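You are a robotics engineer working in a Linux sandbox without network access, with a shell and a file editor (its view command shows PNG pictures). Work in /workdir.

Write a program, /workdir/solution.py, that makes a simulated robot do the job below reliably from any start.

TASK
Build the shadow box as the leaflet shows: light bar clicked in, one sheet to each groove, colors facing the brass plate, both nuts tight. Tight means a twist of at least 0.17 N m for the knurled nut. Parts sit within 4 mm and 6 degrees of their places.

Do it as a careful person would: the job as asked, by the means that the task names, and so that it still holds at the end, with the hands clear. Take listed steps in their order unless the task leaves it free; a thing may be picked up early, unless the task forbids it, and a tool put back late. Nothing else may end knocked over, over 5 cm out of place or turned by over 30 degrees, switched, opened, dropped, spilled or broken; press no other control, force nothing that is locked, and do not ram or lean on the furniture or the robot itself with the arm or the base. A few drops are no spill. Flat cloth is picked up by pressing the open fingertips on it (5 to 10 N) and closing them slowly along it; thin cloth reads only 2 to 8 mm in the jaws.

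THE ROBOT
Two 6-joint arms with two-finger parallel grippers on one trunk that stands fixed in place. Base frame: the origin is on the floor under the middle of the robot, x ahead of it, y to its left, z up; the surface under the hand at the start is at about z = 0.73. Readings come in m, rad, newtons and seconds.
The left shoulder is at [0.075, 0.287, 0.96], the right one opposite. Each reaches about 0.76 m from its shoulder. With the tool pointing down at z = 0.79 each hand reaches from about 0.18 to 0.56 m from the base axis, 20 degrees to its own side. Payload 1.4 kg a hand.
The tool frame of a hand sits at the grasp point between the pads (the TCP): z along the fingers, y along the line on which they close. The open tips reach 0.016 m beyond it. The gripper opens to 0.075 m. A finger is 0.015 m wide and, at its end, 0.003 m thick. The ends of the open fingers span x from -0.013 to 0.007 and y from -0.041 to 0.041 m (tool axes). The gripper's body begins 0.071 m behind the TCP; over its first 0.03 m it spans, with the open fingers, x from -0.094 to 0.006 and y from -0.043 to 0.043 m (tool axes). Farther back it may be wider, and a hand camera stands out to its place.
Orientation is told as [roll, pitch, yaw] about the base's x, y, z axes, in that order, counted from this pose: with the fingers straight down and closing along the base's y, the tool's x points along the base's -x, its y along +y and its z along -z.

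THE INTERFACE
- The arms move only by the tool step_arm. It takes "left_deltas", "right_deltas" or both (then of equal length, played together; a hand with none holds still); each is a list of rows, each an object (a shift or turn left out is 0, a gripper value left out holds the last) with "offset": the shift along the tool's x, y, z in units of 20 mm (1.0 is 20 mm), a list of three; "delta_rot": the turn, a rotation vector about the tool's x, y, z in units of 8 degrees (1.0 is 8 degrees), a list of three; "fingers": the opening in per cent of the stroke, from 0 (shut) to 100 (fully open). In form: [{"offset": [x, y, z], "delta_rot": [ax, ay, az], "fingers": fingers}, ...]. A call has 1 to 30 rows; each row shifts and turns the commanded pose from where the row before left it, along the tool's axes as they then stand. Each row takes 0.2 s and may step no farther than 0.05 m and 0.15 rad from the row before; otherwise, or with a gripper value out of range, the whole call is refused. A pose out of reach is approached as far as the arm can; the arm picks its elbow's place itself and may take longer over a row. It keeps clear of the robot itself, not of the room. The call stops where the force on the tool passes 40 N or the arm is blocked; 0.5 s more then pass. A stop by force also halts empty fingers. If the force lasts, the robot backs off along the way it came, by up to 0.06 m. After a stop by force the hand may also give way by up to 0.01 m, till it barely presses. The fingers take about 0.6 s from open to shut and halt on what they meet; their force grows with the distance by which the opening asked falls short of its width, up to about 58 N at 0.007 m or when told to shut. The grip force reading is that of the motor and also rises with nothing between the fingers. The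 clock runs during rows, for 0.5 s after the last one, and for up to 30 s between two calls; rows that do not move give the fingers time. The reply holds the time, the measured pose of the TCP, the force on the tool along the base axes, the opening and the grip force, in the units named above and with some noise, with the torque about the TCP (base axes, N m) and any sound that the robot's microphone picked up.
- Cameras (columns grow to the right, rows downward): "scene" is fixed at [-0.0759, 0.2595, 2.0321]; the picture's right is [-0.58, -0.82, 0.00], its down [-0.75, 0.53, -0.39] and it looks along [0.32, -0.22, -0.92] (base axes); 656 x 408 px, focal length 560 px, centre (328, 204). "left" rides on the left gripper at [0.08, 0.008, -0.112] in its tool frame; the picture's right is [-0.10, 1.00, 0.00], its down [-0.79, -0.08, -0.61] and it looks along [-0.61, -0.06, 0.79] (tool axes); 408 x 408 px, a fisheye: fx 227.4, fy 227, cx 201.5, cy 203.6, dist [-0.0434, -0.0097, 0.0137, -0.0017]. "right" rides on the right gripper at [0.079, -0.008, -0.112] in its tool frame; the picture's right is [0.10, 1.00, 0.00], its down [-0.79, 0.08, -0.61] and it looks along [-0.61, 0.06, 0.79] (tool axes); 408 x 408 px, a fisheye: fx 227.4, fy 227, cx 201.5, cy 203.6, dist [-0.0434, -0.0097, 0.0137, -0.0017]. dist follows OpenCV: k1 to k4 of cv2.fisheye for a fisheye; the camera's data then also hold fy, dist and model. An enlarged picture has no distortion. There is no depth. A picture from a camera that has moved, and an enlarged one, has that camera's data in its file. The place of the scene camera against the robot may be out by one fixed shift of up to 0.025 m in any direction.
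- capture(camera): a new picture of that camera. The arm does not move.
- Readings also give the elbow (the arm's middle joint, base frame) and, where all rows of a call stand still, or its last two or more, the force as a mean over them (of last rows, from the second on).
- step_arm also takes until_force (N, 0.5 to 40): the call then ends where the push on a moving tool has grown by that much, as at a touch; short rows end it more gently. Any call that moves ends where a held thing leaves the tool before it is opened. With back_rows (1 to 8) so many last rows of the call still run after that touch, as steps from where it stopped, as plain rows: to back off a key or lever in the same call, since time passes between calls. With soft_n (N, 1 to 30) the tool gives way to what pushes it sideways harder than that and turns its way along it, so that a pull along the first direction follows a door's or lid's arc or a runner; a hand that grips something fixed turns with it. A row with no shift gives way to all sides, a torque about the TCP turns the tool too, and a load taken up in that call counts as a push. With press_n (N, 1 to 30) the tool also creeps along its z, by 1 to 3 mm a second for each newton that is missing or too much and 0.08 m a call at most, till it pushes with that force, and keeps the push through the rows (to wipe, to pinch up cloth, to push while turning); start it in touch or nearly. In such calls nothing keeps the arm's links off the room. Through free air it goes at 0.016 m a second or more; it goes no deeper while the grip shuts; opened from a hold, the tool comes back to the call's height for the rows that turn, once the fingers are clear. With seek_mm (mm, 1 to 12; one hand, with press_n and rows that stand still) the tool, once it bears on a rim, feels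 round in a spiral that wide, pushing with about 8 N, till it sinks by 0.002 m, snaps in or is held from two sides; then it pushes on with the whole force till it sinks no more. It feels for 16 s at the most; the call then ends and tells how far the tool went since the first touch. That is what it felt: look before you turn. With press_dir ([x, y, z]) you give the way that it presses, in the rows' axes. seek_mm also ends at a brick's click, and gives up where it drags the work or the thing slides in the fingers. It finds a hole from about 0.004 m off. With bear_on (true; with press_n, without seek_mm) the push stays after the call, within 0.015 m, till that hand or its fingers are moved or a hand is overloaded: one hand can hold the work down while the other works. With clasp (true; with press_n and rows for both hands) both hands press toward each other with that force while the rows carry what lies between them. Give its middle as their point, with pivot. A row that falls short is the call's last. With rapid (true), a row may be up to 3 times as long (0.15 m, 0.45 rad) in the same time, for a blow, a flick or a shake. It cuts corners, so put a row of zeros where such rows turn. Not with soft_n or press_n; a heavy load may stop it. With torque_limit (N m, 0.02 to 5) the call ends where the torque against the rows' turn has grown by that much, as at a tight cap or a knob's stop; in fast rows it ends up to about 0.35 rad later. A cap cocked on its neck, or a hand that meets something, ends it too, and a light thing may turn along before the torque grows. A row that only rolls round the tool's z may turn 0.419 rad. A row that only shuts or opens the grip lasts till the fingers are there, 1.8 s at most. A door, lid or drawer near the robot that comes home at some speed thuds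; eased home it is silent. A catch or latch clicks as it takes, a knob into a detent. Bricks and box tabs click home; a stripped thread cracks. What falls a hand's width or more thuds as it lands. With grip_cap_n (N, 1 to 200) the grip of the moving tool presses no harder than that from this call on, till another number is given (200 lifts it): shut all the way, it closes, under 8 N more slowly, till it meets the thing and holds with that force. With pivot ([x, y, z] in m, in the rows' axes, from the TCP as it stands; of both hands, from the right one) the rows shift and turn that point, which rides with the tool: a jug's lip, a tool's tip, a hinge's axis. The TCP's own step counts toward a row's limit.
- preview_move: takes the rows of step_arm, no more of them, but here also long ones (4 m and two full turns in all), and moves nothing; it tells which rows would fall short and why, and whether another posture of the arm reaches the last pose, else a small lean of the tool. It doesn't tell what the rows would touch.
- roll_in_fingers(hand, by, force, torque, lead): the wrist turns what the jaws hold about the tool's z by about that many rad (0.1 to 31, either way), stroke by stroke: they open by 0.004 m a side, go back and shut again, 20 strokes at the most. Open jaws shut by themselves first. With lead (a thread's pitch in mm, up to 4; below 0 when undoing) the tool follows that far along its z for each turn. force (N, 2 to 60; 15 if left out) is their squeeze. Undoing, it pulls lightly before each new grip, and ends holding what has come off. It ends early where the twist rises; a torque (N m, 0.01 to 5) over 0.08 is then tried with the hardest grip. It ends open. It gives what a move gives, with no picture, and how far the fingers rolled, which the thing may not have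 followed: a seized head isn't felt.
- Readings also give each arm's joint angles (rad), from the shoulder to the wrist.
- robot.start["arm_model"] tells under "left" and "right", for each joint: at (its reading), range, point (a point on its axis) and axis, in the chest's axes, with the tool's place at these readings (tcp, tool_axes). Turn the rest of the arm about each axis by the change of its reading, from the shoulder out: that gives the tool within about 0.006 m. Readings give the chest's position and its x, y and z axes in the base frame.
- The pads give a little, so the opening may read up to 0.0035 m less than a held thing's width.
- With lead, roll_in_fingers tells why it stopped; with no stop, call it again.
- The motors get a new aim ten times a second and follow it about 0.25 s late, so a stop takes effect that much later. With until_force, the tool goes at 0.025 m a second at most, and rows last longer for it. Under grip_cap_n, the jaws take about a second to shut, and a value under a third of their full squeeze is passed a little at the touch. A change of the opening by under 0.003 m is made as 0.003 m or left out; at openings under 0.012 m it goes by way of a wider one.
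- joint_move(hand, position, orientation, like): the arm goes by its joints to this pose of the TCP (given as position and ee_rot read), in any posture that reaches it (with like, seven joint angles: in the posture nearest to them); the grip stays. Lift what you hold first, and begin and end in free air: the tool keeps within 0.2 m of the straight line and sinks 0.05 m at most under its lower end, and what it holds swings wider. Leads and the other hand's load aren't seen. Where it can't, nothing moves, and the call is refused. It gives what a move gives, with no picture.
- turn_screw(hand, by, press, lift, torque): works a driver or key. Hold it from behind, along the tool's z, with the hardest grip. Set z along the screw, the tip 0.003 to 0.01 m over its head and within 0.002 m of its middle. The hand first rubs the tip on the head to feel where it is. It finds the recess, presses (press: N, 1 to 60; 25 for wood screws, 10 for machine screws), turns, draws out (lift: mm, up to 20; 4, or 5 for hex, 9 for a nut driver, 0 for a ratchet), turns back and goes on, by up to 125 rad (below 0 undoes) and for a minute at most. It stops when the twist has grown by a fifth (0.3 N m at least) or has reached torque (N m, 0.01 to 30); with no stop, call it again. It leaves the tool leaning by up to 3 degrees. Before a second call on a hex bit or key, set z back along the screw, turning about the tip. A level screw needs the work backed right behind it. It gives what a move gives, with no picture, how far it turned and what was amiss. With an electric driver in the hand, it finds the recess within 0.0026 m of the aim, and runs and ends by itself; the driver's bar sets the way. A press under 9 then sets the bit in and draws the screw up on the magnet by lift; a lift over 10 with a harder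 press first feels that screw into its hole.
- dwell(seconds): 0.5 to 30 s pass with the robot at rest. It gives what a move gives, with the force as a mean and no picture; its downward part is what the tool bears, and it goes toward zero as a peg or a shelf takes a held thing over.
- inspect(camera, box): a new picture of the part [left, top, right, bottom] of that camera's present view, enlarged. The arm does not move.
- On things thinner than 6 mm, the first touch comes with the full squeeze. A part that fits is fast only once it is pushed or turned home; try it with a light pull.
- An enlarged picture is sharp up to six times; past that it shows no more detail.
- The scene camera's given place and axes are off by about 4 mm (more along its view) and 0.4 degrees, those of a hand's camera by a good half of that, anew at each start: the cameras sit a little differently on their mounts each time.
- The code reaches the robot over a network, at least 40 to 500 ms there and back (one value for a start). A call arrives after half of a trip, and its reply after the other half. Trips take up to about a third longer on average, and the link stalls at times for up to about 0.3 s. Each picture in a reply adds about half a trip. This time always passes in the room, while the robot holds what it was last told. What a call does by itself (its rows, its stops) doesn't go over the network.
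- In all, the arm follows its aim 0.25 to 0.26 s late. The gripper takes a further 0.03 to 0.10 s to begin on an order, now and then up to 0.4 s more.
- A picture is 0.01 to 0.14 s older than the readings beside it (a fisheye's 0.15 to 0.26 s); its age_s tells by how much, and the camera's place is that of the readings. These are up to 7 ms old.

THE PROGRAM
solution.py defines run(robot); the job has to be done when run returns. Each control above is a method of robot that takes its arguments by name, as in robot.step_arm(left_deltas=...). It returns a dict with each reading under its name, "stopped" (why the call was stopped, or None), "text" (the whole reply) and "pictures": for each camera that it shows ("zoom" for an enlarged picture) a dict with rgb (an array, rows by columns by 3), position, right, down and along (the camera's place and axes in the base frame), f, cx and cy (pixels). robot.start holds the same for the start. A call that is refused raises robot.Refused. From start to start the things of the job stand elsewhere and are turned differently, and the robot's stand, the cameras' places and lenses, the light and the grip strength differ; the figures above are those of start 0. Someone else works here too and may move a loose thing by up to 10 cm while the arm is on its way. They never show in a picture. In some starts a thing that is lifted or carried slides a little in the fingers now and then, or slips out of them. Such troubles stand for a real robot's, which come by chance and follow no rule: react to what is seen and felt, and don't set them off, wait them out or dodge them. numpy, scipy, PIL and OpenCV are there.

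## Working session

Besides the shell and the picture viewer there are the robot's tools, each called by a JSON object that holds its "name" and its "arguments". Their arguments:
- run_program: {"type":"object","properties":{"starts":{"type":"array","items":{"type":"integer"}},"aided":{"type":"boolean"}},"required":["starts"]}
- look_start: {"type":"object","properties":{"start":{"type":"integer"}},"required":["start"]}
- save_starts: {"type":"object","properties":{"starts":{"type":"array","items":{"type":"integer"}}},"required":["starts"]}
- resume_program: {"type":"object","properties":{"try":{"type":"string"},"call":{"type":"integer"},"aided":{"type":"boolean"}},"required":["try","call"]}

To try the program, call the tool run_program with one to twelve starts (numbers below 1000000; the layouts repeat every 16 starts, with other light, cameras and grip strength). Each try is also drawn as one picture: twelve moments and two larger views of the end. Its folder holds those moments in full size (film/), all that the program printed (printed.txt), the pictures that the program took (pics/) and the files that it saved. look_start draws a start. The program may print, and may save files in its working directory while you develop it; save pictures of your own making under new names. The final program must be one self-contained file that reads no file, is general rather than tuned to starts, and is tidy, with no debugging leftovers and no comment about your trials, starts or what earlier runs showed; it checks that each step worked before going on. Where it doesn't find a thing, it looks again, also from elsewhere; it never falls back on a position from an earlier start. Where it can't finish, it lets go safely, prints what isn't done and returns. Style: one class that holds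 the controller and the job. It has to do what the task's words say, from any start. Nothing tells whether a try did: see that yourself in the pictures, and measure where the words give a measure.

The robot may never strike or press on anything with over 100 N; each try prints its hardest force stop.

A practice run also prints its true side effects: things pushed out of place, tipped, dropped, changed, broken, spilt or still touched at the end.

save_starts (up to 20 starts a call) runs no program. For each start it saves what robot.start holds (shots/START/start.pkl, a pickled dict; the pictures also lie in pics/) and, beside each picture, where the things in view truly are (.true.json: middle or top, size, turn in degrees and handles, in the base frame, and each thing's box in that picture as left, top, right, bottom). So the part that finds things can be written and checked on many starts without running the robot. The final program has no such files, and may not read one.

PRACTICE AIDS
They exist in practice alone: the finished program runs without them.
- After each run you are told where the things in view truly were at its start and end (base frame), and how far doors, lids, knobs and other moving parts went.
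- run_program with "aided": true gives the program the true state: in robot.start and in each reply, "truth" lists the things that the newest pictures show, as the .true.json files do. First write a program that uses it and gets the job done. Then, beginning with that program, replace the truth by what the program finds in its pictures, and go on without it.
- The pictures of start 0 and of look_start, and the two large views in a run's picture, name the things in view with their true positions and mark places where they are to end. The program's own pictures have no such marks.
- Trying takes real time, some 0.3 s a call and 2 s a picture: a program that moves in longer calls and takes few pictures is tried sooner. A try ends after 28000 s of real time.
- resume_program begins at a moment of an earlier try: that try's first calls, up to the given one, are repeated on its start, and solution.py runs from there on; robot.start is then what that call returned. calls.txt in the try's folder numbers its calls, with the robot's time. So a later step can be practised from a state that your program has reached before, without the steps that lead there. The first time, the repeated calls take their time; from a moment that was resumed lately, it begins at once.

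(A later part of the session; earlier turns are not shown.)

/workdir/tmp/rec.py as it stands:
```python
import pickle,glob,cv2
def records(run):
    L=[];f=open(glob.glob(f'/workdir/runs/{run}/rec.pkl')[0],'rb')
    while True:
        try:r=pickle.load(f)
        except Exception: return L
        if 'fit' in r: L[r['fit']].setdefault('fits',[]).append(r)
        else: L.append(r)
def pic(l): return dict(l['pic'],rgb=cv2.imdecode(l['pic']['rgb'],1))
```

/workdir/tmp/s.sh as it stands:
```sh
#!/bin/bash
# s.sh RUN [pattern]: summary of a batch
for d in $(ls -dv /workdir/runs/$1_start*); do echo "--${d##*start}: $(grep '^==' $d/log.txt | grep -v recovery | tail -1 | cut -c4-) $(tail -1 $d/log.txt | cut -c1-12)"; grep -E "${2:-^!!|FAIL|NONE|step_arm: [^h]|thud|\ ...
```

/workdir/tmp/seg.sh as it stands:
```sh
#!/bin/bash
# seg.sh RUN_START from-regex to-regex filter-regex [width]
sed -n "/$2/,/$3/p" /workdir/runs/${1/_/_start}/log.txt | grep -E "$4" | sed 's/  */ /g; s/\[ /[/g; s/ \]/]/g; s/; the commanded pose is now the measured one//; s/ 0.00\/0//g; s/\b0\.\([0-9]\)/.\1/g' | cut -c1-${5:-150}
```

{"name": "run_program", "arguments": {"starts": [70,71,72,73,74,75,76,77,78,79,80,81], "aided": true}}

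```text
start 70: the program ran to its end; ended at 1204 s after 611 calls; force stops 0; side effects: none; picture: runs/065_start70/film.png
truly, at the start (base frame, m): shadow box plinth middle [0.401, 0.011, 0.813], turned -28.0 degrees; grooved side middle [0.335, 0.195, 0.801], turned -90.0 degrees; grooved side middle [0.485, 0.195, 0.801], turned -90.0 degrees; rabbit paper-cut middle [0.412, 0.328, 0.791], turned -90.0 degrees; cat paper-cut middle [0.536, 0.328, 0.791], turned -90.0 degrees; squirrel paper-cut middle [0.288, 0.328, 0.791], turned -90.0 degrees; fir paper-cut middle [0.474, 0.328, 0.791], turned -90.0 degrees; moon paper-cut middle [0.349, 0.328, 0.791], turned -90.0 degrees; front pane middle [0.487, -0.3, 0.791], turned -89.0 degrees; back board middle [0.537, -0.299, 0.791], turned -89.0 degrees; shadow box lid middle [0.324, -0.304, 0.753], turned -89.0 degrees; light bar middle [0.431, -0.302, 0.744], turned -89.0 degrees; knurled nut middle [0.469, -0.193, 0.742], turned -141.0 degrees; knurled nut middle [0.433, -0.403, 0.742], turned 91.0 degrees; paper-cut tray middle [0.41, 0.29, 0.742], turned -90.0 degrees; woodwork tray middle [0.407, -0.302, 0.742], turned -89.0 degrees
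truly, at the end (base frame, m): shadow box plinth middle [0.302, -0.015, 0.813], turned -93.0 degrees; grooved side middle [0.306, 0.063, 0.805], turned -93.0 degrees; grooved side middle [0.299, -0.093, 0.805], turned 87.0 degrees; rabbit paper-cut middle [0.408, 0.344, 0.791], turned -100.0 degrees; cat paper-cut middle [0.53, 0.322, 0.791], turned -100.0 degrees; squirrel paper-cut middle [0.286, 0.365, 0.791], turned -100.0 degrees; fir paper-cut middle [0.373, 0.033, 0.812], turned -73.0 degrees; moon paper-cut middle [0.331, -0.016, 0.813], turned -93.0 degrees; front pane middle [0.487, -0.3, 0.791], turned -89.0 degrees; back board middle [0.344, -0.019, 0.813], turned -93.0 degrees; shadow box lid middle [0.324, -0.304, 0.753], turned -89.0 degrees; light bar middle [0.337, -0.017, 0.762], turned -93.0 degrees; knurled nut middle [0.469, -0.193, 0.742], turned -141.0 degrees; knurled nut middle [0.433, -0.403, 0.742], turned 91.0 degrees; paper-cut tray middle [0.398, 0.307, 0.742], turned -100.0 degrees; woodwork tray middle [0.407, -0.302, 0.742], turned -89.0 degrees
Setback: the left arm has stopped: out of reach.
Setback: the right arm has stopped: out of reach.
Setback: the left arm has stopped: out of reach.
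Setback: the fir is not seen over its place.
Setback: the fir is not seen over its place.
Setback: the left arm has stopped: stopped in row 23 (left hand): the held thing left the tool; the commanded pose is now the measured one.
Setback: the fingers have missed the fir.
Not done: slide in the fir, slide in the squirrel, slide in the cat, slide in the rabbit, slide in the front pane, put on the lid, start the right nut, run down the right nut, start the left nut, tighten the nuts, put the trays back.

start 71: the program ran to its end; ended at 2224 s after 1158 calls; force stops 0; side effects: none; picture: runs/065_start71/film.png
truly, at the start (base frame, m): shadow box plinth middle [0.451, -0.071, 0.813], turned 87.0 degrees; grooved side middle [0.331, 0.113, 0.801], turned -86.0 degrees; grooved side middle [0.481, 0.123, 0.801], turned -86.0 degrees; rabbit paper-cut middle [0.399, 0.251, 0.791], turned -86.0 degrees; cat paper-cut middle [0.523, 0.259, 0.791], turned -86.0 degrees; squirrel paper-cut middle [0.275, 0.242, 0.791], turned -86.0 degrees; fir paper-cut middle [0.461, 0.255, 0.791], turned -86.0 degrees; moon paper-cut middle [0.336, 0.246, 0.791], turned -86.0 degrees; front pane middle [0.489, -0.4, 0.791], turned -90.0 degrees; back board middle [0.539, -0.4, 0.791], turned -90.0 degrees; shadow box lid middle [0.327, -0.4, 0.753], turned -90.0 degrees; light bar middle [0.434, -0.4, 0.744], turned -90.0 degrees; knurled nut middle [0.529, -0.293, 0.742], turned 24.0 degrees; knurled nut middle [0.464, -0.299, 0.742], turned 4.0 degrees; paper-cut tray middle [0.399, 0.213, 0.742], turned -86.0 degrees; woodwork tray middle [0.41, -0.4, 0.742], turned -90.0 degrees
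truly, at the end (base frame, m): shadow box plinth middle [0.282, -0.068, 0.813], turned -93.0 degrees; grooved side middle [0.286, 0.01, 0.805], turned -93.0 degrees; grooved side middle [0.278, -0.146, 0.805], turned 87.0 degrees; rabbit paper-cut middle [0.255, -0.067, 0.813], turned -93.0 degrees; cat paper-cut middle [0.268, -0.069, 0.813], turned -93.0 degrees; squirrel paper-cut middle [0.283, -0.067, 0.813], turned -93.0 degrees; fir paper-cut middle [0.296, -0.07, 0.813], turned -93.0 degrees; moon paper-cut middle [0.311, -0.07, 0.813], turned -93.0 degrees; front pane middle [0.241, -0.065, 0.813], turned -93.0 degrees; shadow box lid middle [0.282, -0.069, 0.889], turned -93.0 degrees; knurled nut middle [0.287, 0.031, 0.89], turned -110.0 degrees; knurled nut middle [0.277, -0.167, 0.89], turned 23.0 degrees; woodwork tray middle [0.41, -0.4, 0.742], turned -90.0 degrees; paper-cut tray middle [0.4, 0.213, 0.742], turned -86.0 degrees
Setback: the right arm has stopped: out of reach.
Setback: the left arm has stopped: out of reach.
Setback: the rabbit does not go in.
Setback: the rabbit does not go in.
Setback: the right arm has stopped: out of reach.
The shadow box is built.

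start 72: the program ran to its end; ended at 2078 s after 1031 calls; force stops 0; side effects: none; picture: runs/065_start72/film.png
truly, at the start (base frame, m): shadow box plinth middle [0.328, -0.025, 0.813], turned 76.0 degrees; grooved side middle [0.28, 0.162, 0.801], turned -89.0 degrees; grooved side middle [0.43, 0.164, 0.801], turned -89.0 degrees; rabbit paper-cut middle [0.355, 0.296, 0.791], turned -89.0 degrees; cat paper-cut middle [0.479, 0.298, 0.791], turned -89.0 degrees; squirrel paper-cut middle [0.231, 0.294, 0.791], turned -89.0 degrees; fir paper-cut middle [0.417, 0.297, 0.791], turned -89.0 degrees; moon paper-cut middle [0.292, 0.295, 0.791], turned -89.0 degrees; front pane middle [0.439, -0.35, 0.791], turned -90.0 degrees; back board middle [0.489, -0.35, 0.791], turned -90.0 degrees; shadow box lid middle [0.277, -0.35, 0.753], turned -90.0 degrees; light bar middle [0.384, -0.35, 0.744], turned -90.0 degrees; knurled nut middle [0.384, -0.249, 0.742], turned 90.0 degrees; knurled nut middle [0.455, -0.456, 0.742], turned 55.0 degrees; woodwork tray middle [0.36, -0.35, 0.742], turned -90.0 degrees; paper-cut tray middle [0.353, 0.258, 0.742], turned -89.0 degrees
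truly, at the end (base frame, m): shadow box plinth middle [0.294, -0.023, 0.813], turned -91.0 degrees; grooved side middle [0.296, 0.055, 0.805], turned -91.0 degrees; grooved side middle [0.292, -0.101, 0.805], turned 89.0 degrees; rabbit paper-cut middle [0.266, -0.023, 0.813], turned -91.0 degrees; cat paper-cut middle [0.28, -0.023, 0.813], turned -92.0 degrees; squirrel paper-cut middle [0.294, -0.021, 0.813], turned -91.0 degrees; fir paper-cut middle [0.308, -0.022, 0.813], turned -91.0 degrees; moon paper-cut middle [0.322, -0.023, 0.813], turned -91.0 degrees; front pane middle [0.252, -0.021, 0.813], turned -91.0 degrees; shadow box lid middle [0.294, -0.023, 0.889], turned -91.0 degrees; knurled nut middle [0.296, 0.076, 0.89], turned 28.0 degrees; knurled nut middle [0.292, -0.122, 0.89], turned 24.0 degrees; woodwork tray middle [0.36, -0.35, 0.742], turned -90.0 degrees; paper-cut tray middle [0.353, 0.258, 0.742], turned -89.0 degrees
Setback: the left arm has stopped: out of reach.
Setback: the right arm has stopped: out of reach.
Setback: the left arm has stopped: out of reach.
The shadow box is built.

start 73: the program ran to its end; ended at 1953 s after 994 calls; force stops 0; side effects: none; picture: runs/065_start73/film.png
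truly, at the start (base frame, m): shadow box plinth middle [0.303, 0.01, 0.813], turned -6.0 degrees; grooved side middle [0.235, 0.195, 0.801], turned -90.0 degrees; grooved side middle [0.385, 0.195, 0.801], turned -90.0 degrees; rabbit paper-cut middle [0.312, 0.328, 0.791], turned -90.0 degrees; cat paper-cut middle [0.436, 0.328, 0.791], turned -90.0 degrees; squirrel paper-cut middle [0.188, 0.328, 0.791], turned -90.0 degrees; fir paper-cut middle [0.374, 0.328, 0.791], turned -90.0 degrees; moon paper-cut middle [0.249, 0.328, 0.791], turned -90.0 degrees; front pane middle [0.385, -0.288, 0.791], turned -90.0 degrees; back board middle [0.435, -0.289, 0.791], turned -90.0 degrees; shadow box lid middle [0.222, -0.287, 0.753], turned -90.0 degrees; light bar middle [0.315, -0.265, 0.739], turned 87.0 degrees; knurled nut middle [0.431, -0.402, 0.742], turned -17.0 degrees; knurled nut middle [0.328, -0.389, 0.742], turned 90.0 degrees; woodwork tray middle [0.305, -0.288, 0.742], turned -90.0 degrees; paper-cut tray middle [0.31, 0.29, 0.742], turned -90.0 degrees
truly, at the end (base frame, m): shadow box plinth middle [0.281, 0.003, 0.813], turned -88.0 degrees; grooved side middle [0.278, 0.081, 0.805], turned -88.0 degrees; grooved side middle [0.283, -0.075, 0.805], turned 92.0 degrees; rabbit paper-cut middle [0.252, 0.004, 0.813], turned -88.0 degrees; cat paper-cut middle [0.266, 0.003, 0.813], turned -88.0 degrees; squirrel paper-cut middle [0.28, 0.004, 0.813], turned -88.0 degrees; fir paper-cut middle [0.294, 0.004, 0.813], turned -88.0 degrees; moon paper-cut middle [0.308, 0.004, 0.813], turned -88.0 degrees; front pane middle [0.238, 0.003, 0.813], turned -88.0 degrees; shadow box lid middle [0.281, 0.003, 0.889], turned -88.0 degrees; knurled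 nut middle [0.277, 0.102, 0.89], turned -83.0 degrees; knurled nut middle [0.284, -0.096, 0.89], turned 24.0 degrees; woodwork tray middle [0.305, -0.288, 0.742], turned -90.0 degrees; paper-cut tray middle [0.332, 0.288, 0.742], turned -89.0 degrees
Setback: the left arm has stopped: out of reach.
Setback: the left arm has stopped: out of reach.
Setback: the left arm has stopped: out of reach.
The shadow box is built.

start 74: the program ran to its end; ended at 1823 s after 1111 calls; force stops 0; side effects: none; picture: runs/065_start74/film.png
truly, at the start (base frame, m): shadow box plinth middle [0.48, -0.045, 0.813], turned 77.0 degrees; grooved side middle [0.385, 0.145, 0.801], turned -90.0 degrees; grooved side middle [0.535, 0.145, 0.801], turned -90.0 degrees; rabbit paper-cut middle [0.462, 0.278, 0.791], turned -90.0 degrees; cat paper-cut middle [0.586, 0.278, 0.791], turned -90.0 degrees; squirrel paper-cut middle [0.338, 0.278, 0.791], turned -90.0 degrees; fir paper-cut middle [0.524, 0.278, 0.791], turned -90.0 degrees; moon paper-cut middle [0.399, 0.278, 0.791], turned -90.0 degrees; front pane middle [0.539, -0.35, 0.791], turned -90.0 degrees; back board middle [0.589, -0.35, 0.791], turned -90.0 degrees; shadow box lid middle [0.377, -0.35, 0.753], turned -90.0 degrees; light bar middle [0.484, -0.35, 0.744], turned -90.0 degrees; knurled nut middle [0.559, -0.242, 0.742], turned -30.0 degrees; knurled nut middle [0.484, -0.451, 0.742], turned 90.0 degrees; paper-cut tray middle [0.46, 0.24, 0.742], turned -90.0 degrees; woodwork tray middle [0.46, -0.35, 0.742], turned -90.0 degrees
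truly, at the end (base frame, m): shadow box plinth middle [0.33, -0.031, 0.813], turned -90.0 degrees; grooved side middle [0.33, -0.109, 0.805], turned 90.0 degrees; rabbit paper-cut middle [0.302, -0.031, 0.813], turned -90.0 degrees; cat paper-cut middle [0.316, -0.031, 0.813], turned -90.0 degrees; squirrel paper-cut middle [0.329, -0.031, 0.813], turned -90.0 degrees; fir paper-cut middle [0.344, -0.03, 0.813], turned -90.0 degrees; moon paper-cut middle [0.358, -0.029, 0.813], turned -90.0 degrees; front pane middle [0.288, -0.031, 0.813], turned -90.0 degrees; shadow box lid middle [0.33, -0.031, 0.889], turned -90.0 degrees; knurled nut middle [0.33, 0.068, 0.89], turned -142.0 degrees; knurled nut middle [0.33, -0.13, 0.89], turned 28.0 degrees; woodwork tray middle [0.429, -0.352, 0.742], turned -90.0 degrees; paper-cut tray middle [0.457, 0.238, 0.742], turned -91.0 degrees
Setback: the left arm has stopped: out of reach.
Setback: the left arm has stopped: out of reach.
Setback: the left arm has stopped: out of reach.
The shadow box is built.

start 75: the program ran to its end; ended at 641 s after 420 calls; force stops 0; side effects: none; picture: runs/065_start75/film.png
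truly, at the start (base frame, m): shadow box plinth middle [0.46, 0.08, 0.813], turned -168.0 degrees; grooved side middle [0.381, 0.257, 0.801], turned -90.0 degrees; grooved side middle [0.531, 0.258, 0.801], turned -90.0 degrees; rabbit paper-cut middle [0.457, 0.39, 0.791], turned -90.0 degrees; cat paper-cut middle [0.581, 0.391, 0.791], turned -90.0 degrees; squirrel paper-cut middle [0.333, 0.39, 0.791], turned -90.0 degrees; fir paper-cut middle [0.519, 0.391, 0.791], turned -90.0 degrees; moon paper-cut middle [0.395, 0.39, 0.791], turned -90.0 degrees; front pane middle [0.539, -0.25, 0.791], turned -90.0 degrees; back board middle [0.589, -0.25, 0.791], turned -90.0 degrees; shadow box lid middle [0.377, -0.25, 0.753], turned -90.0 degrees; light bar middle [0.484, -0.25, 0.744], turned -90.0 degrees; knurled nut middle [0.467, -0.145, 0.742], turned 157.0 degrees; knurled nut middle [0.513, -0.355, 0.742], turned 90.0 degrees; woodwork tray middle [0.46, -0.25, 0.742], turned -90.0 degrees; paper-cut tray middle [0.455, 0.352, 0.742], turned -90.0 degrees
truly, at the end (base frame, m): shadow box plinth middle [0.329, 0.03, 0.813], turned -88.0 degrees; grooved side middle [0.326, 0.108, 0.805], turned -88.0 degrees; grooved side middle [0.332, -0.048, 0.805], turned 92.0 degrees; rabbit paper-cut middle [0.412, 0.389, 0.791], turned -91.0 degrees; cat paper-cut middle [0.536, 0.388, 0.791], turned -90.0 degrees; squirrel paper-cut middle [0.288, 0.39, 0.791], turned -90.0 degrees; fir paper-cut middle [0.474, 0.388, 0.791], turned -90.0 degrees; moon paper-cut middle [0.353, 0.389, 0.791], turned -90.0 degrees; front pane middle [0.499, -0.248, 0.791], turned -90.0 degrees; back board middle [0.612, -0.248, 0.744], turned -90.0 degrees; shadow box lid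 middle [0.338, -0.249, 0.753], turned -90.0 degrees; light bar middle [0.364, 0.031, 0.762], turned -88.0 degrees; knurled nut middle [0.428, -0.144, 0.742], turned 157.0 degrees; knurled nut middle [0.475, -0.353, 0.742], turned 90.0 degrees; paper-cut tray middle [0.414, 0.351, 0.742], turned -90.0 degrees; woodwork tray middle [0.421, -0.249, 0.742], turned -90.0 degrees
Setback: the right arm has stopped: out of reach.
Setback: the back board is not where it was.
Setback: the back board is not where it was.
Setback: the back board is not where it was.
Setback: the back board is not where it was.
Not done: slide in the back board, slide in the moon, slide in the fir, slide in the squirrel, slide in the cat, slide in the rabbit, slide in the front pane, put on the lid, start the right nut, run down the right nut, start the left nut, tighten the nuts, put the trays back.

start 76: the program ran to its end; ended at 2041 s after 1054 calls; force stops 0; side effects: none; picture: runs/065_start76/film.png
truly, at the start (base frame, m): shadow box plinth middle [0.488, -0.068, 0.813], turned 166.0 degrees; grooved side middle [0.435, 0.145, 0.801], turned -90.0 degrees; grooved side middle [0.585, 0.145, 0.801], turned -90.0 degrees; rabbit paper-cut middle [0.512, 0.278, 0.791], turned -90.0 degrees; cat paper-cut middle [0.636, 0.278, 0.791], turned -90.0 degrees; squirrel paper-cut middle [0.388, 0.278, 0.791], turned -90.0 degrees; fir paper-cut middle [0.574, 0.278, 0.791], turned -90.0 degrees; moon paper-cut middle [0.449, 0.278, 0.791], turned -90.0 degrees; front pane middle [0.589, -0.35, 0.791], turned -90.0 degrees; back board middle [0.639, -0.35, 0.791], turned -90.0 degrees; shadow box lid middle [0.427, -0.35, 0.753], turned -90.0 degrees; light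 bar middle [0.534, -0.35, 0.744], turned -90.0 degrees; knurled nut middle [0.534, -0.249, 0.742], turned 90.0 degrees; knurled nut middle [0.608, -0.455, 0.742], turned 126.0 degrees; woodwork tray middle [0.51, -0.35, 0.742], turned -90.0 degrees; paper-cut tray middle [0.51, 0.24, 0.742], turned -90.0 degrees
truly, at the end (base frame, m): shadow box plinth middle [0.38, -0.032, 0.813], turned -89.0 degrees; grooved side middle [0.381, -0.11, 0.805], turned 91.0 degrees; rabbit paper-cut middle [0.352, -0.032, 0.813], turned -89.0 degrees; cat paper-cut middle [0.366, -0.033, 0.813], turned -89.0 degrees; squirrel paper-cut middle [0.38, -0.032, 0.813], turned -90.0 degrees; front pane middle [0.338, -0.035, 0.813], turned -89.0 degrees; shadow box lid middle [0.38, -0.032, 0.889], turned -89.0 degrees; knurled nut middle [0.381, -0.131, 0.89], turned 38.0 degrees; knurled nut middle [0.379, 0.067, 0.89], turned -58.0 degrees; woodwork tray middle [0.508, -0.344, 0.742], turned -88.0 degrees
Setback: the left arm finds no free way.
Setback: the left arm has stopped: out of reach.
Setback: the fingers have missed the squirrel.
Setback: the cat is not where it was.
Setback: the left arm has stopped: out of reach.
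Setback: the right arm has stopped: out of reach.
The shadow box is built.

start 77: the program ran to its end; ended at 1491 s after 1485 calls; force stops 0; side effects: none; picture: runs/065_start77/film.png
truly, at the start (base frame, m): shadow box plinth middle [0.424, -0.09, 0.813], turned -104.0 degrees; grooved side middle [0.335, 0.095, 0.801], turned -90.0 degrees; grooved side middle [0.485, 0.095, 0.801], turned -90.0 degrees; rabbit paper-cut middle [0.412, 0.228, 0.791], turned -90.0 degrees; cat paper-cut middle [0.536, 0.228, 0.791], turned -90.0 degrees; squirrel paper-cut middle [0.288, 0.228, 0.791], turned -90.0 degrees; fir paper-cut middle [0.474, 0.228, 0.791], turned -90.0 degrees; moon paper-cut middle [0.349, 0.228, 0.791], turned -90.0 degrees; front pane middle [0.489, -0.4, 0.791], turned -90.0 degrees; back board middle [0.539, -0.4, 0.791], turned -90.0 degrees; shadow box lid middle [0.327, -0.4, 0.753], turned -90.0 degrees; light bar middle [0.434, -0.4, 0.744], turned -90.0 degrees; knurled nut middle [0.43, -0.289, 0.742], turned 80.0 degrees; knurled nut middle [0.456, -0.489, 0.742], turned 117.0 degrees; paper-cut tray middle [0.41, 0.19, 0.742], turned -90.0 degrees; woodwork tray middle [0.41, -0.4, 0.742], turned -90.0 degrees
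truly, at the end (base frame, m): shadow box plinth middle [0.287, -0.08, 0.813], turned -90.0 degrees; grooved side middle [0.287, -0.002, 0.805], turned -90.0 degrees; grooved side middle [0.286, -0.158, 0.805], turned 90.0 degrees; rabbit paper-cut middle [0.259, -0.08, 0.813], turned -90.0 degrees; cat paper-cut middle [0.273, -0.079, 0.813], turned -90.0 degrees; squirrel paper-cut middle [0.287, -0.079, 0.813], turned -90.0 degrees; fir paper-cut middle [0.301, -0.08, 0.813], turned -90.0 degrees; moon paper-cut middle [0.315, -0.08, 0.813], turned -90.0 degrees; front pane middle [0.486, -0.404, 0.791], turned -90.0 degrees; back board middle [0.329, -0.08, 0.813], turned -90.0 degrees; shadow box lid middle [0.327, -0.4, 0.753], turned -90.0 degrees; knurled nut middle [0.43, -0.289, 0.742], turned 80.0 degrees; knurled nut middle [0.456, -0.489, 0.742], turned 117.0 degrees; woodwork tray middle [0.41, -0.4, 0.742], turned -90.0 degrees; paper-cut tray middle [0.41, 0.19, 0.742], turned -90.0 degrees
Setback: the left arm has stopped: out of reach.
Setback: the left arm has stopped: out of reach.
Setback: the right arm has stopped: out of reach.
Setback: the front pane is not to be found.
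Setback: the front pane is not to be found.
Setback: the front pane is not to be found.
Setback: the front pane is not to be found.
Not done: slide in the front pane, put on the lid, start the right nut, run down the right nut, start the left nut, tighten the nuts, put the trays back.

start 78: the program ran to its end; ended at 506 s after 284 calls; force stops 0; side effects: none; picture: runs/065_start78/film.png
truly, at the start (base frame, m): shadow box plinth middle [0.379, -0.006, 0.813], turned 175.0 degrees; grooved side middle [0.284, 0.189, 0.801], turned -89.0 degrees; grooved side middle [0.434, 0.192, 0.801], turned -89.0 degrees; rabbit paper-cut middle [0.359, 0.323, 0.791], turned -89.0 degrees; cat paper-cut middle [0.483, 0.326, 0.791], turned -89.0 degrees; squirrel paper-cut middle [0.235, 0.32, 0.791], turned -89.0 degrees; fir paper-cut middle [0.421, 0.324, 0.791], turned -89.0 degrees; moon paper-cut middle [0.296, 0.322, 0.791], turned -89.0 degrees; front pane middle [0.433, -0.289, 0.791], turned -90.0 degrees; back board middle [0.483, -0.289, 0.791], turned -90.0 degrees; shadow box lid middle [0.271, -0.289, 0.753], turned -90.0 degrees; light bar middle [0.378, -0.289, 0.744], turned -90.0 degrees; knurled nut middle [0.43, -0.178, 0.742], turned 145.0 degrees; knurled nut middle [0.378, -0.39, 0.742], turned 90.0 degrees; woodwork tray middle [0.354, -0.289, 0.742], turned -90.0 degrees; paper-cut tray middle [0.357, 0.285, 0.742], turned -89.0 degrees
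truly, at the end (base frame, m): shadow box plinth middle [0.297, 0.001, 0.813], turned -89.0 degrees; grooved side middle [0.284, 0.189, 0.801], turned -89.0 degrees; grooved side middle [0.434, 0.192, 0.801], turned -89.0 degrees; rabbit paper-cut middle [0.359, 0.323, 0.791], turned -89.0 degrees; cat paper-cut middle [0.483, 0.326, 0.791], turned -89.0 degrees; squirrel paper-cut middle [0.235, 0.32, 0.791], turned -89.0 degrees; fir paper-cut middle [0.421, 0.324, 0.791], turned -89.0 degrees; moon paper-cut middle [0.296, 0.322, 0.791], turned -89.0 degrees; front pane middle [0.433, -0.289, 0.791], turned -90.0 degrees; back board middle [0.483, -0.289, 0.791], turned -90.0 degrees; shadow box lid middle [0.271, -0.289, 0.753], turned -90.0 degrees; light bar middle [0.332, 0.002, 0.762], turned -89.0 degrees; knurled nut middle [0.43, -0.178, 0.742], turned 145.0 degrees; knurled nut middle [0.378, -0.39, 0.742], turned 90.0 degrees; paper-cut tray middle [0.357, 0.285, 0.742], turned -89.0 degrees; woodwork tray middle [0.354, -0.289, 0.742], turned -90.0 degrees
Setback: the light bar has not clicked.
Setback: the light bar has not clicked.
Setback: the light bar has not clicked.
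Setback: the light bar has not clicked.
Setback: the light bar has not clicked.
Not done: click in the light bar, set in the right side, set in the left side, tell the sheets apart, slide in the back board, slide in the moon, slide in the fir, slide in the squirrel, slide in the cat, slide in the rabbit, slide in the front pane, put on the lid, start the right nut, run down the right nut, start the left nut, tighten the nuts, put the trays back.

start 79: the program ran to its end; ended at 948 s after 723 calls; force stops 0; side effects: none; picture: runs/065_start79/film.png
truly, at the start (base frame, m): shadow box plinth middle [0.366, -0.026, 0.813], turned -83.0 degrees; grooved side middle [0.285, 0.195, 0.801], turned -90.0 degrees; grooved side middle [0.435, 0.195, 0.801], turned -90.0 degrees; rabbit paper-cut middle [0.362, 0.328, 0.791], turned -90.0 degrees; cat paper-cut middle [0.486, 0.328, 0.791], turned -90.0 degrees; squirrel paper-cut middle [0.238, 0.328, 0.791], turned -90.0 degrees; fir paper-cut middle [0.424, 0.328, 0.791], turned -90.0 degrees; moon paper-cut middle [0.299, 0.328, 0.791], turned -90.0 degrees; front pane middle [0.434, -0.296, 0.791], turned -89.0 degrees; back board middle [0.484, -0.295, 0.791], turned -89.0 degrees; shadow box lid middle [0.271, -0.298, 0.753], turned -89.0 degrees; light bar middle [0.378, -0.297, 0.744], turned -89.0 degrees; knurled nut middle [0.395, -0.194, 0.742], turned 5.0 degrees; knurled nut middle [0.38, -0.398, 0.742], turned 91.0 degrees; woodwork tray middle [0.354, -0.297, 0.742], turned -89.0 degrees; paper-cut tray middle [0.36, 0.29, 0.742], turned -90.0 degrees
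truly, at the end (base frame, m): shadow box plinth middle [0.255, -0.057, 0.813], turned -97.0 degrees; grooved side middle [0.265, 0.021, 0.805], turned -97.0 degrees; grooved side middle [0.245, -0.134, 0.805], turned 83.0 degrees; rabbit paper-cut middle [0.408, -0.069, 0.786], turned 134.0 degrees; cat paper-cut middle [0.598, 0.341, 0.731], turned -165.0 degrees; squirrel paper-cut middle [0.255, -0.058, 0.813], turned -97.0 degrees; fir paper-cut middle [0.269, -0.059, 0.813], turned -97.0 degrees; moon paper-cut middle [0.282, -0.061, 0.813], turned -97.0 degrees; front pane middle [0.432, -0.301, 0.791], turned -88.0 degrees; back board middle [0.297, -0.062, 0.813], turned -97.0 degrees; shadow box lid middle [0.271, -0.305, 0.753], turned -88.0 degrees; knurled nut middle [0.393, -0.199, 0.742], turned 5.0 degrees; knurled nut middle [0.381, -0.404, 0.742], turned 92.0 degrees; woodwork tray middle [0.354, -0.304, 0.742], turned -88.0 degrees; paper-cut tray middle [0.337, 0.203, 0.742], turned -97.0 degrees
Setback: the left arm has stopped: out of reach.
Setback: the left arm has stopped: out of reach.
Setback: the squirrel is not where it was.
Setback: the left arm has stopped: out of reach.
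Setback: the fingers have missed the cat.
Setback: something holds the left arm back.
Setback: something holds the left arm back.
Setback: something holds the left arm back.
Not done: slide in the cat, slide in the rabbit, slide in the front pane, put on the lid, start the right nut, run down the right nut, start the left nut, tighten the nuts, put the trays back.

start 80: the program ran to its end; ended at 436 s after 328 calls; force stops 0; side effects: none; picture: runs/065_start80/film.png
truly, at the start (base frame, m): shadow box plinth middle [0.324, -0.066, 0.813], turned -170.0 degrees; grooved side middle [0.235, 0.145, 0.801], turned -90.0 degrees; grooved side middle [0.385, 0.145, 0.801], turned -90.0 degrees; rabbit paper-cut middle [0.312, 0.278, 0.791], turned -90.0 degrees; cat paper-cut middle [0.436, 0.278, 0.791], turned -90.0 degrees; squirrel paper-cut middle [0.188, 0.278, 0.791], turned -90.0 degrees; fir paper-cut middle [0.374, 0.278, 0.791], turned -90.0 degrees; moon paper-cut middle [0.249, 0.278, 0.791], turned -90.0 degrees; front pane middle [0.385, -0.33, 0.791], turned -92.0 degrees; back board middle [0.433, -0.332, 0.791], turned -92.0 degrees; shadow box lid middle [0.222, -0.324, 0.753], turned -92.0 degrees; light bar middle [0.329, -0.328, 0.744], turned -92.0 degrees; knurled nut middle [0.333, -0.227, 0.742], turned 88.0 degrees; knurled nut middle [0.326, -0.429, 0.742], turned 88.0 degrees; woodwork tray middle [0.305, -0.327, 0.742], turned -92.0 degrees; paper-cut tray middle [0.31, 0.24, 0.742], turned -90.0 degrees
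truly, at the end (base frame, m): shadow box plinth middle [0.293, -0.022, 0.813], turned -89.0 degrees; grooved side middle [0.292, 0.056, 0.805], turned -89.0 degrees; grooved side middle [0.295, -0.1, 0.805], turned 91.0 degrees; rabbit paper-cut middle [0.312, 0.278, 0.791], turned -90.0 degrees; cat paper-cut middle [0.431, 0.277, 0.791], turned -90.0 degrees; squirrel paper-cut middle [0.188, 0.278, 0.791], turned -90.0 degrees; fir paper-cut middle [0.374, 0.278, 0.791], turned -90.0 degrees; moon paper-cut middle [0.249, 0.278, 0.791], turned -90.0 degrees; front pane middle [0.385, -0.33, 0.791], turned -92.0 degrees; back board middle [0.433, -0.332, 0.791], turned -92.0 degrees; shadow box lid middle [0.222, -0.324, 0.753], turned -92.0 degrees; light bar middle [0.328, -0.021, 0.762], turned 91.0 degrees; knurled nut middle [0.333, -0.227, 0.742], turned 88.0 degrees; knurled nut middle [0.326, -0.429, 0.742], turned 88.0 degrees; woodwork tray middle [0.305, -0.327, 0.742], turned -92.0 degrees; paper-cut tray middle [0.31, 0.24, 0.742], turned -90.0 degrees
Setback: the left arm has stopped: out of reach.
Setback: something holds the left arm back.
Setback: something holds the left arm back.
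Setback: something holds the left arm back.
Setback: something holds the left arm back.
Setback: something holds the left arm back.
Not done: tell the sheets apart, slide in the back board, slide in the moon, slide in the fir, slide in the squirrel, slide in the cat, slide in the rabbit, slide in the front pane, put on the lid, start the right nut, run down the right nut, start the left nut, tighten the nuts, put the trays back.

start 81: the program ran to its end; ended at 1583 s after 963 calls; force stops 0; side effects: none; picture: runs/065_start81/film.png
truly, at the start (base frame, m): shadow box plinth middle [0.403, -0.03, 0.813], turned 25.0 degrees; grooved side middle [0.332, 0.209, 0.801], turned -87.0 degrees; grooved side middle [0.482, 0.217, 0.801], turned -87.0 degrees; rabbit paper-cut middle [0.402, 0.346, 0.791], turned -87.0 degrees; cat paper-cut middle [0.526, 0.353, 0.791], turned -87.0 degrees; squirrel paper-cut middle [0.278, 0.339, 0.791], turned -87.0 degrees; fir paper-cut middle [0.464, 0.349, 0.791], turned -87.0 degrees; moon paper-cut middle [0.339, 0.343, 0.791], turned -87.0 degrees; front pane middle [0.487, -0.3, 0.791], turned -90.0 degrees; back board middle [0.537, -0.3, 0.791], turned -90.0 degrees; shadow box lid middle [0.327, -0.3, 0.753], turned -90.0 degrees; light bar middle [0.434, -0.3, 0.744], turned -90.0 degrees; knurled nut middle [0.473, -0.186, 0.742], turned -141.0 degrees; knurled nut middle [0.434, -0.401, 0.742], turned 90.0 degrees; paper-cut tray middle [0.402, 0.308, 0.742], turned -87.0 degrees; woodwork tray middle [0.41, -0.3, 0.742], turned -90.0 degrees
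truly, at the end (base frame, m): shadow box plinth middle [0.286, 0.004, 0.813], turned -89.0 degrees; grooved side middle [0.284, 0.082, 0.805], turned -89.0 degrees; grooved side middle [0.288, -0.074, 0.805], turned 91.0 degrees; rabbit paper-cut middle [0.257, 0.005, 0.813], turned -89.0 degrees; cat paper-cut middle [0.272, 0.005, 0.813], turned -88.0 degrees; squirrel paper-cut middle [0.286, 0.005, 0.813], turned -89.0 degrees; fir paper-cut middle [0.3, 0.002, 0.813], turned -89.0 degrees; moon paper-cut middle [0.314, 0.005, 0.813], turned -89.0 degrees; front pane middle [0.244, 0.003, 0.813], turned -89.0 degrees; shadow box lid middle [0.287, 0.004, 0.889], turned -89.0 degrees; knurled nut middle [0.284, 0.103, 0.89], turned 172.0 degrees; knurled nut middle [0.288, -0.095, 0.89], turned -7.0 degrees; paper-cut tray middle [0.402, 0.308, 0.742], turned -87.0 degrees; woodwork tray middle [0.41, -0.3, 0.742], turned -90.0 degrees
Setback: the left arm has stopped: out of reach.
Setback: the left arm has stopped: out of reach.
Setback: the left arm has stopped: out of reach.
The shadow box is built.
```

```bash
cd /workdir; N=12 W=120 tmp/s.sh 065 '^!!|@@' | grep -v "stopped: out of reach @[a-z_]*>\(take_to>\)\?take>rise"
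```

```text
--70: slide in the moon: checkpoint 441 t=812 cpu=86 end t=1204
@@ drops {'back board': [5], 'fir': [8], 'left side': [3]}
!! fir: the fir is not seen over its place @fit_sheet>bring>bring>sight_load>sight
!! fir: the left arm has stopped: stopped in row 23 (left hand): the held thing left the tool @fit_sheet>bring>bring>tra
!! fir: the fingers have missed the fir @fit_sheet>take>set_right>take_up>take_hold
--71: put the trays back: checkpoint 1158 t=2224 cpu=139 end t=2224
@@ drops {'rabbit': [3], 'back board': [7], 'right nut': [2]}
!! rabbit: the rabbit does not go in @fit_sheet>enter
--72: put the trays back: checkpoint 1031 t=2077 cpu=143 end t=2077
@@ drops {'cat': [8], 'back board': [6], 'right side': [3]}
--73: put the trays back: checkpoint 994 t=1953 cpu=133 end t=1953
@@ drops {'moon': [3], 'squirrel': [2], 'left side': [4]}
--74: put the trays back: checkpoint 1111 t=1822 cpu=147 end t=1822
@@ drops {'rabbit': [7], 'moon': [6], 'left side': [5]}
--75: tell the sheets apart: checkpoint 289 t=423 cpu=36 end t=641
@@ drops {'squirrel': [4], 'back board': [6], 'right nut': [4]}
!! back board: the back board is not where it was @fit_sheet>take>set_right>take_up>take_hold
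--76: put the trays back: checkpoint 1054 t=2040 cpu=227 end t=2040
@@ drops {'rabbit': [4], 'fir': [6], 'right nut': [2]}
!! sheets apart: the left arm finds no free way @sort_trays>fetch_tray>slide_tray>drag>take_hold>travel>route
!! squirrel: the fingers have missed the squirrel @fit_sheet>take>take_hold
!! cat: the cat is not where it was @fit_sheet>take>take_hold
--77: slide in the rabbit: checkpoint 584 t=909 cpu=99 end t=1491
@@ drops {'front pane': [5], 'squirrel': [7], 'left side': [3]}
!! front pane: the front pane is not to be found @fit_sheet>take>begin>find
--78: turn the plinth: checkpoint 94 t=148 cpu=12 end t=506
@@ drops {'fir': [6], 'moon': [3], 'left side': [2]}
!! light bar: the light bar has not clicked @fit_bar
--79: slide in the squirrel: checkpoint 491 t=754 cpu=92 end t=948
@@ drops {'fir': [8], 'cat': [5], 'left side': [3]}
!! squirrel: the squirrel is not where it was @fit_sheet>take>take_hold
!! cat: the fingers have missed the cat @fit_sheet>take>set_right>take_up>take_hold
!! cat: something holds the left arm back @fit_sheet>bring>bring>travel>swing>play>play
--80: set in the left side: checkpoint 283 t=375 cpu=44 end t=436
@@ drops {'rabbit': [2], 'back board': [8], 'left side': [5]}
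!! sheets apart: something holds the left arm back @sort_trays>fetch_tray>slide_tray>drag>take_hold>glide>play>play
--81: put the trays back: checkpoint 963 t=1583 cpu=155 end t=1583
@@ drops {'cat': [3], 'squirrel': [5], 'left side': [4]}
```

```bash
cd /workdir && tmp/seg.sh 065_78 'turn the plinth' 'before recovery' 'step_arm|off|!!|truth|move' 150 | tail -22; grep -n "heard" runs/065_start78/log.txt | cut -c1-150; grep -h "heard" runs/0[56]*_start*/log.txt | sed 's/.*step_arm: //; s/.*roll_in_fingers: //' | sed 's/[0-9.]\+/N/g' | sort | uniq -c | sort -rn | head -20 | cut -c1-200
```

```text
 off light bar [.5 -.9 .5] [-.13 .13 -.03]
 move#116 right rows 1 at [319 -22 784] lag [0. .2 1.5 .1 -.1 -.1] F [.4 .1 .1] Tz -.03 gap 7.6
 off light bar [-.2 .1 1.5] [.1 .07 -.07]
 move#117 right rows 3 at [317 -23 782] lag [-1.4 -.6 -.7 .1 .3 0.] F [0. -.4 8.4] Tz -.02 gap 7.6
 off light bar [.6 -1.5 -.7] [-.29 .07 -0.]
 #118 step_arm: heard: snap
 move#118 right rows 1 at [319 -24 783] lag [.3 -1.3 .7 .2 -.1 -.1] F [.5 1.2 -4.5] Tz -.02 gap 7.6
 off light bar [1.2 .4 .8] [.1 .19 -.08]
 move#119 right rows 3 at [316 -24 780] lag [-2.2 -1. -2.2 0. .3 -0.] F [.3 -.4 14.6] Tz .00 gap 7.6
 off light bar [1. -2.4 -2.2] [-.28 .01 -.01]
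 move#120 right rows 1 at [319 -24 783] lag [-.1 -1.3 .4 .2 0. -.2] F [-.4 0. -3.] Tz -.01 gap 7.6
 off light bar [1.3 -0. .4] [-.01 .19 -.17]
 move#121 right rows 3 at [317 -24 779] lag [-2.1 -1.4 -3. 0. .5 0.] F [.7 .1 19.8] Tz .03 gap 7.6
 off light bar [1.4 -2.4 -3.] [-.51 .01 .03]
 move#122 right rows 1 at [319 -24 783] lag [-.1 -1.2 .3 .2 0. -.1] F [.4 1.2 -3.9] Tz .00 gap 7.6
 off light bar [1.2 -.1 .4] [-.01 .19 -.12]
 move#123 right rows 3 at [315 -25 778] lag [-3.9 -2.8 -4.5 -.3 .8 .1] F [-.6 -.2 25.7] Tz .00 gap 7.6
 off light bar [3.1 -4.3 -4.6] [-.77 -.33 .08]
 move#124 right rows 1 at [317 -22 782] lag [2.3 3.1 4.3 .4 -.7 .1] F [1.6 .7 2.3] Tz .01 gap 7.6
 move#126 right rows 8 at [316 -25 819] lag [.9 -1.4 -1.3 -.2 .1 -.1] F [0. .2 -.5] Tz .00 gap 13.6
!! light bar: the light bar has not clicked @fit_bar
 ?? model off: rabbit [-112. -10. 0.] front pane [-42. -3. 0.] squirrel [-112. -9. 0.] moon [73. -3. 0.] back board [58. -2. 0.] cat [74. -5. 0.] fir 
118:   #118 step_arm: heard: snap
     33 heard: snap
      1 head pan, tilt: [-N, N] | heard: snap
```

```bash
cd /workdir && tmp/seg.sh 065_80 'set in the left side' 'xxxx' 'step_arm|off|!!|truth|move|see|grip' 170 | head -30; python3 tmp/w.py 4 0.9 065_80=-4:-1
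```

```text
 grip left 9.3 -> 8.9 (0 N)
 move#285 left rows 19 at [467 296 784] lag [-1. 1.7 -2.7 .1 .2 -.1] F [.7 -.3 1.5] Tz .01 gap 8.9
 see[135] left q0.80 n400 s0.8 paper tray [.1 .6 -1.2] [.03 .06 .2] 
 move#287 left rows 7 at [469 293 778] lag [-.3 -.5 5.5 -0. -.3 .1] F [.1 .9 4.6] Tz -.03 gap 8.9
 see[136] left q0.81 n363 s1.1 paper tray [.8 -.3 -.1] [.01 0. -.39] 
 move#289 left rows 8 at [475 292 779] lag [6.2 -.3 27.8 -.6 -1.6 .1] F [-1.1 1.9 13.8] Tz -.06 gap 8.9
!! sheets apart: something holds the left arm back @sort_trays>fetch_tray>slide_tray>drag>take_hold>glide>play>play
 ?? model off: lid [13. 4. 0.] moon [63. -4. 1.] fir [126. -2. 1.] wood tray [14. 3. -0.] rabbit [-122. 3. 1.] squirrel [-122. -0. 1.] front pane [-34. 8. -0.] left nut [
 move#291 left rows 1 at [476 292 780] lag [.5 .5 1.3 -.3 -.1 .1] F [1.7 -.6 .7] Tz .01 gap 8.9
 move#292 left rows 6 at [476 292 800] lag [.8 -.6 .1 -.1 .1 -.1] F [-.2 -.9 -1.] Tz .03 gap 8.9
 move#293 right rows 1 at [212 -439 1017] lag [.1 .6 .2 .1 -.1 .1] F [-.8 -.3 .4] Tz .01 gap 74.6
 grip left 9.3 -> 8.9 (0 N)
 see[137] left q0.72/.74 n438 s1.4 paper tray [-.2 .2 1.6] [-.1 .05 .07] 
 move#296 left rows 8 at [469 291 778] lag [-.4 -1.2 4.2 -.3 0. .1] F [-.4 -.3 4.4] Tz -.01 gap 8.9
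 see[138] left q0.77 n371 s1.2 paper tray [.3 -.3 -.5] [-.04 -0. 0.] 
 move#298 left rows 8 at [474 291 778] lag [5.3 -1.5 26.5 -1.1 -1.3 -.1] F [-2.4 1.5 15.7] Tz -.03 gap 8.9
!! sheets apart: something holds the left arm back @sort_trays>fetch_tray>slide_tray>drag>take_hold>glide>play>play
 ?? model off: lid [13. 4. 0.] moon [63. -4. -0.] fir [126. -2. -0.] wood tray [14. 3. -0.] rabbit [-122. 3. -0.] squirrel [-122. -0. -0.] front pane [-34. 8. -0.] left n
 move#300 left rows 1 at [475 289 781] lag [.9 -1. 2.8 -.4 .1 -0.] F [-3.5 -.1 -.8] Tz -.02 gap 8.9
 move#301 left rows 6 at [475 289 800] lag [.1 -.1 -1. -.1 .1 .1] F [-.1 -.5 -.5] Tz .05 gap 8.9
 move#302 right rows 1 at [212 -439 1017] lag [.2 .4 0. -0. 0. .1] F [0. -1. -.5] Tz .02 gap 74.6
 grip left 9.3 -> 8.9 (0 N)
 see[139] left q0.77 n437 s0.4 paper tray [.4 .1 -.4] [.02 -.05 .02] 
 move#305 left rows 8 at [468 291 779] lag [-.7 -.6 5.3 -.3 -.3 -.1] F [-.5 .5 4.6] Tz -.03 gap 8.9
 see[140] left q0.78 n370 s0.8 paper tray [-.5 .1 -.3] [.01 0. -.03] 
 move#307 left rows 8 at [479 290 779] lag [9.7 -2.1 27.7 -1. -2.1 -.1] F [-.6 1.3 15.5] Tz -.03 gap 8.9
!! sheets apart: something holds the left arm back @sort_trays>fetch_tray>slide_tray>drag>take_hold>glide>play>play
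 ?? model off: lid [13. 4. 0.] moon [63. -4. 0.] fir [126. -2. 0.] wood tray [14. 3. -0.] rabbit [-122. 3. 0.] squirrel [-122. -0. 0.] front pane [-34. 8. -0.] left nut [
 move#309 left rows 1 at [478 289 780] lag [-.2 -1.4 1.3 -.6 0. .1] F [-.9 .9 2.] Tz -.07 gap 8.9
 move#310 left rows 5 at [480 289 791] lag [1.6 -.1 .3 -0. -.2 0.] F [2.2 .7 -1.] Tz -.03 gap 8.9
```

View /workdir/tmp/m.png

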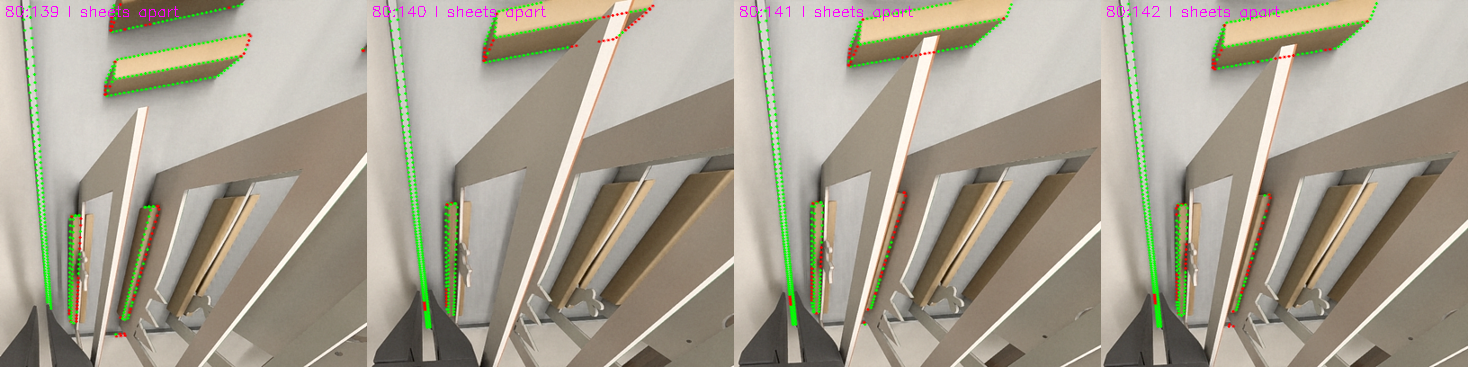

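```bash
cd /workdir && cat tmp/ck.py | head -30; cat tmp/dry.py | head -80
```

```text
import sys;sys.path.insert(0,'tmp')
from dry import *
def load(run,n,cls=Dry):
    d=pickle.load(open('/workdir/runs/%s/ck_%d.pkl'%(run.replace('_','_start'),n),'rb'))
    j=make(0);j.__class__=cls;forms={n:p.form for n,p in j.parts.items()};d.pop('lenses');j.__dict__.update(d)
    for n,p in j.parts.items(): p.form=forms[n]
    return j
import sys;sys.path.insert(0,'tmp')
from feas import *
import traceback
class Dry(ShadowBoxJob):
    target='moon'
    def play(self,hand,path,free=True,**k):
        a=self.arms[hand];room=min(map(joint_room,path[1:] or path)) if isinstance(path,list) else min(map(joint_room,path))
        if room<.02: self.out.append('!room %s %s %.0f j%d'%(self.stage,hand,room/DEG,1+np.argmin(np.min([np.minimum(q-JOINT_LOW,JOINT_HIGH-q) for q in path],0))))
        if self.stage in('plinth','sheets apart','trays back','light bar') and not k.get('x'):
            w=min(np.min([outside(carry(inverse(self.where(n)),arm_points(hand,q)[0]),f.boxes[:,0],f.boxes[:,1]).min() for n,f in self.things().items() if n not in HANDS]) for q in (path[-1],path[len(path)//2]))
            if w<.045:self.out.append('!motor %s %.0f'%(self.stage,w/MM))
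        self.rows+=len(path);self.calls+=1
        a.joints=a.wish=np.clip(path[-1],JOINT_LOW,JOINT_HIGH);self.reply=dict(text='heard: snap')
    def grip(self,hand,gap,**k):
        self.calls+=1
        self.arms[hand].gap=gap if gap else self.parts[self.target].form.width-.001
        return self.arms[hand].gap
    def press(self,hand,name,*a): super().press(hand,name,*a);return .006*('nut' in name)
    def either_way(self,*a): pass
    def adopt(self,*a): pass
    def sight_nut(self,*a): pass
    def holds(self,*a): return True
    def take_hold(self,hand,name,grasp,gap,*a,**k):
        self.target=name;super().take_hold(hand,name,grasp,gap,*a,**k)
        c=self.gauge(hand,gap,ignore=[name])(self.arms[hand].joints)
        if c<.001 and name!='left nut':self.out.append('!tight %s %.1f'%(name,c/MM))
        if V and 'tray' in name: self.out.append('%s at %s'%(name,np.round(grasp[:2,3]/MM)))
    def let_go(self,hand,name,place,gap,*a):
        c=self.gauge(hand,gap,laden=False)(self.arms[hand].joints)
        if c<.000 and name!='left nut':self.out.append('!tight release %s %.1f'%(name,c/MM))
        super().let_go(hand,name,place,gap,*a)
    def stroke(self,hand,name,yaws,*a):
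        self.target=name;super().stroke(hand,name,yaws,*a);self.parts[name].pose=lifted(self.parts[name].pose,-.005)
        if (yaws[0]-yaws[-1])/DEG<130:self.out.append('sweep %.0f'%((yaws[0]-yaws[-1])/DEG))
        return 0,a[0]
    def look(self,*a,**k): self.pics+=1;return True
    def survey(self): [self.hover(h,self.where('plinth')[:3,3]) for h in HANDS];self.park_both();self.find_front(self.nearer_hand('plinth'),'plinth')
    def sort_sheets(self,hand): self.watch(hand, np.vstack([carry(self.where(name), SHEET_BORDER) for name in RACKED[hand]]), fan(0,45))
    def watch(self,hand,points,yaw):
        t=time.time();r=super().watch(hand,points,yaw);p=self.where(hand);e=self.camera(hand)[0][:3,3]
        d=points.mean(0)-e
        if V or not r:self.out.append('%s'%self.stage[:4]+(' %.0f/%.0f/%.0f/%.1f'%(np.arctan2(d[1],d[0])/DEG,np.arcsin(-unit(d)[2])/DEG,100*np.linalg.norm(d),self.in_sight(points,e,hand).mean()) if r else ' none'))
        return r
V='-v' in sys.argv
def make(s):
    j=world(s%16);j.__class__=Dry;j.out=[];j.rows=j.calls=j.pics=0;j.stage=''
    j.toppled={n for n in j.parts if j.where(n)[2,2]<.9}
    if s>=16:
        r=np.random.default_rng(s)
        for a in j.arms.values():a.errors[:18]=r.normal(size=18)*ARM_SPREAD[:18]*.8
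    return j
if __name__=='__main__':
  for s in [int(a) for a in sys.argv[1:] if a[0]!='-']:
    j=make(s);t=time.time()
    for title,f in j.steps():
        j.stage=title.split(' the ')[-1]
        try:f()
        except Setback as e:
            j.out.append('FAIL %s: %s @%s'%(j.stage,e,[l.name for l in traceback.extract_tb(e.__traceback__)][1:-1]));break
    print('%d: rows %d %.0fs'%(s,j.rows,time.time()-t),*dict.fromkeys(j.out),sep=' | ',flush=True)
```

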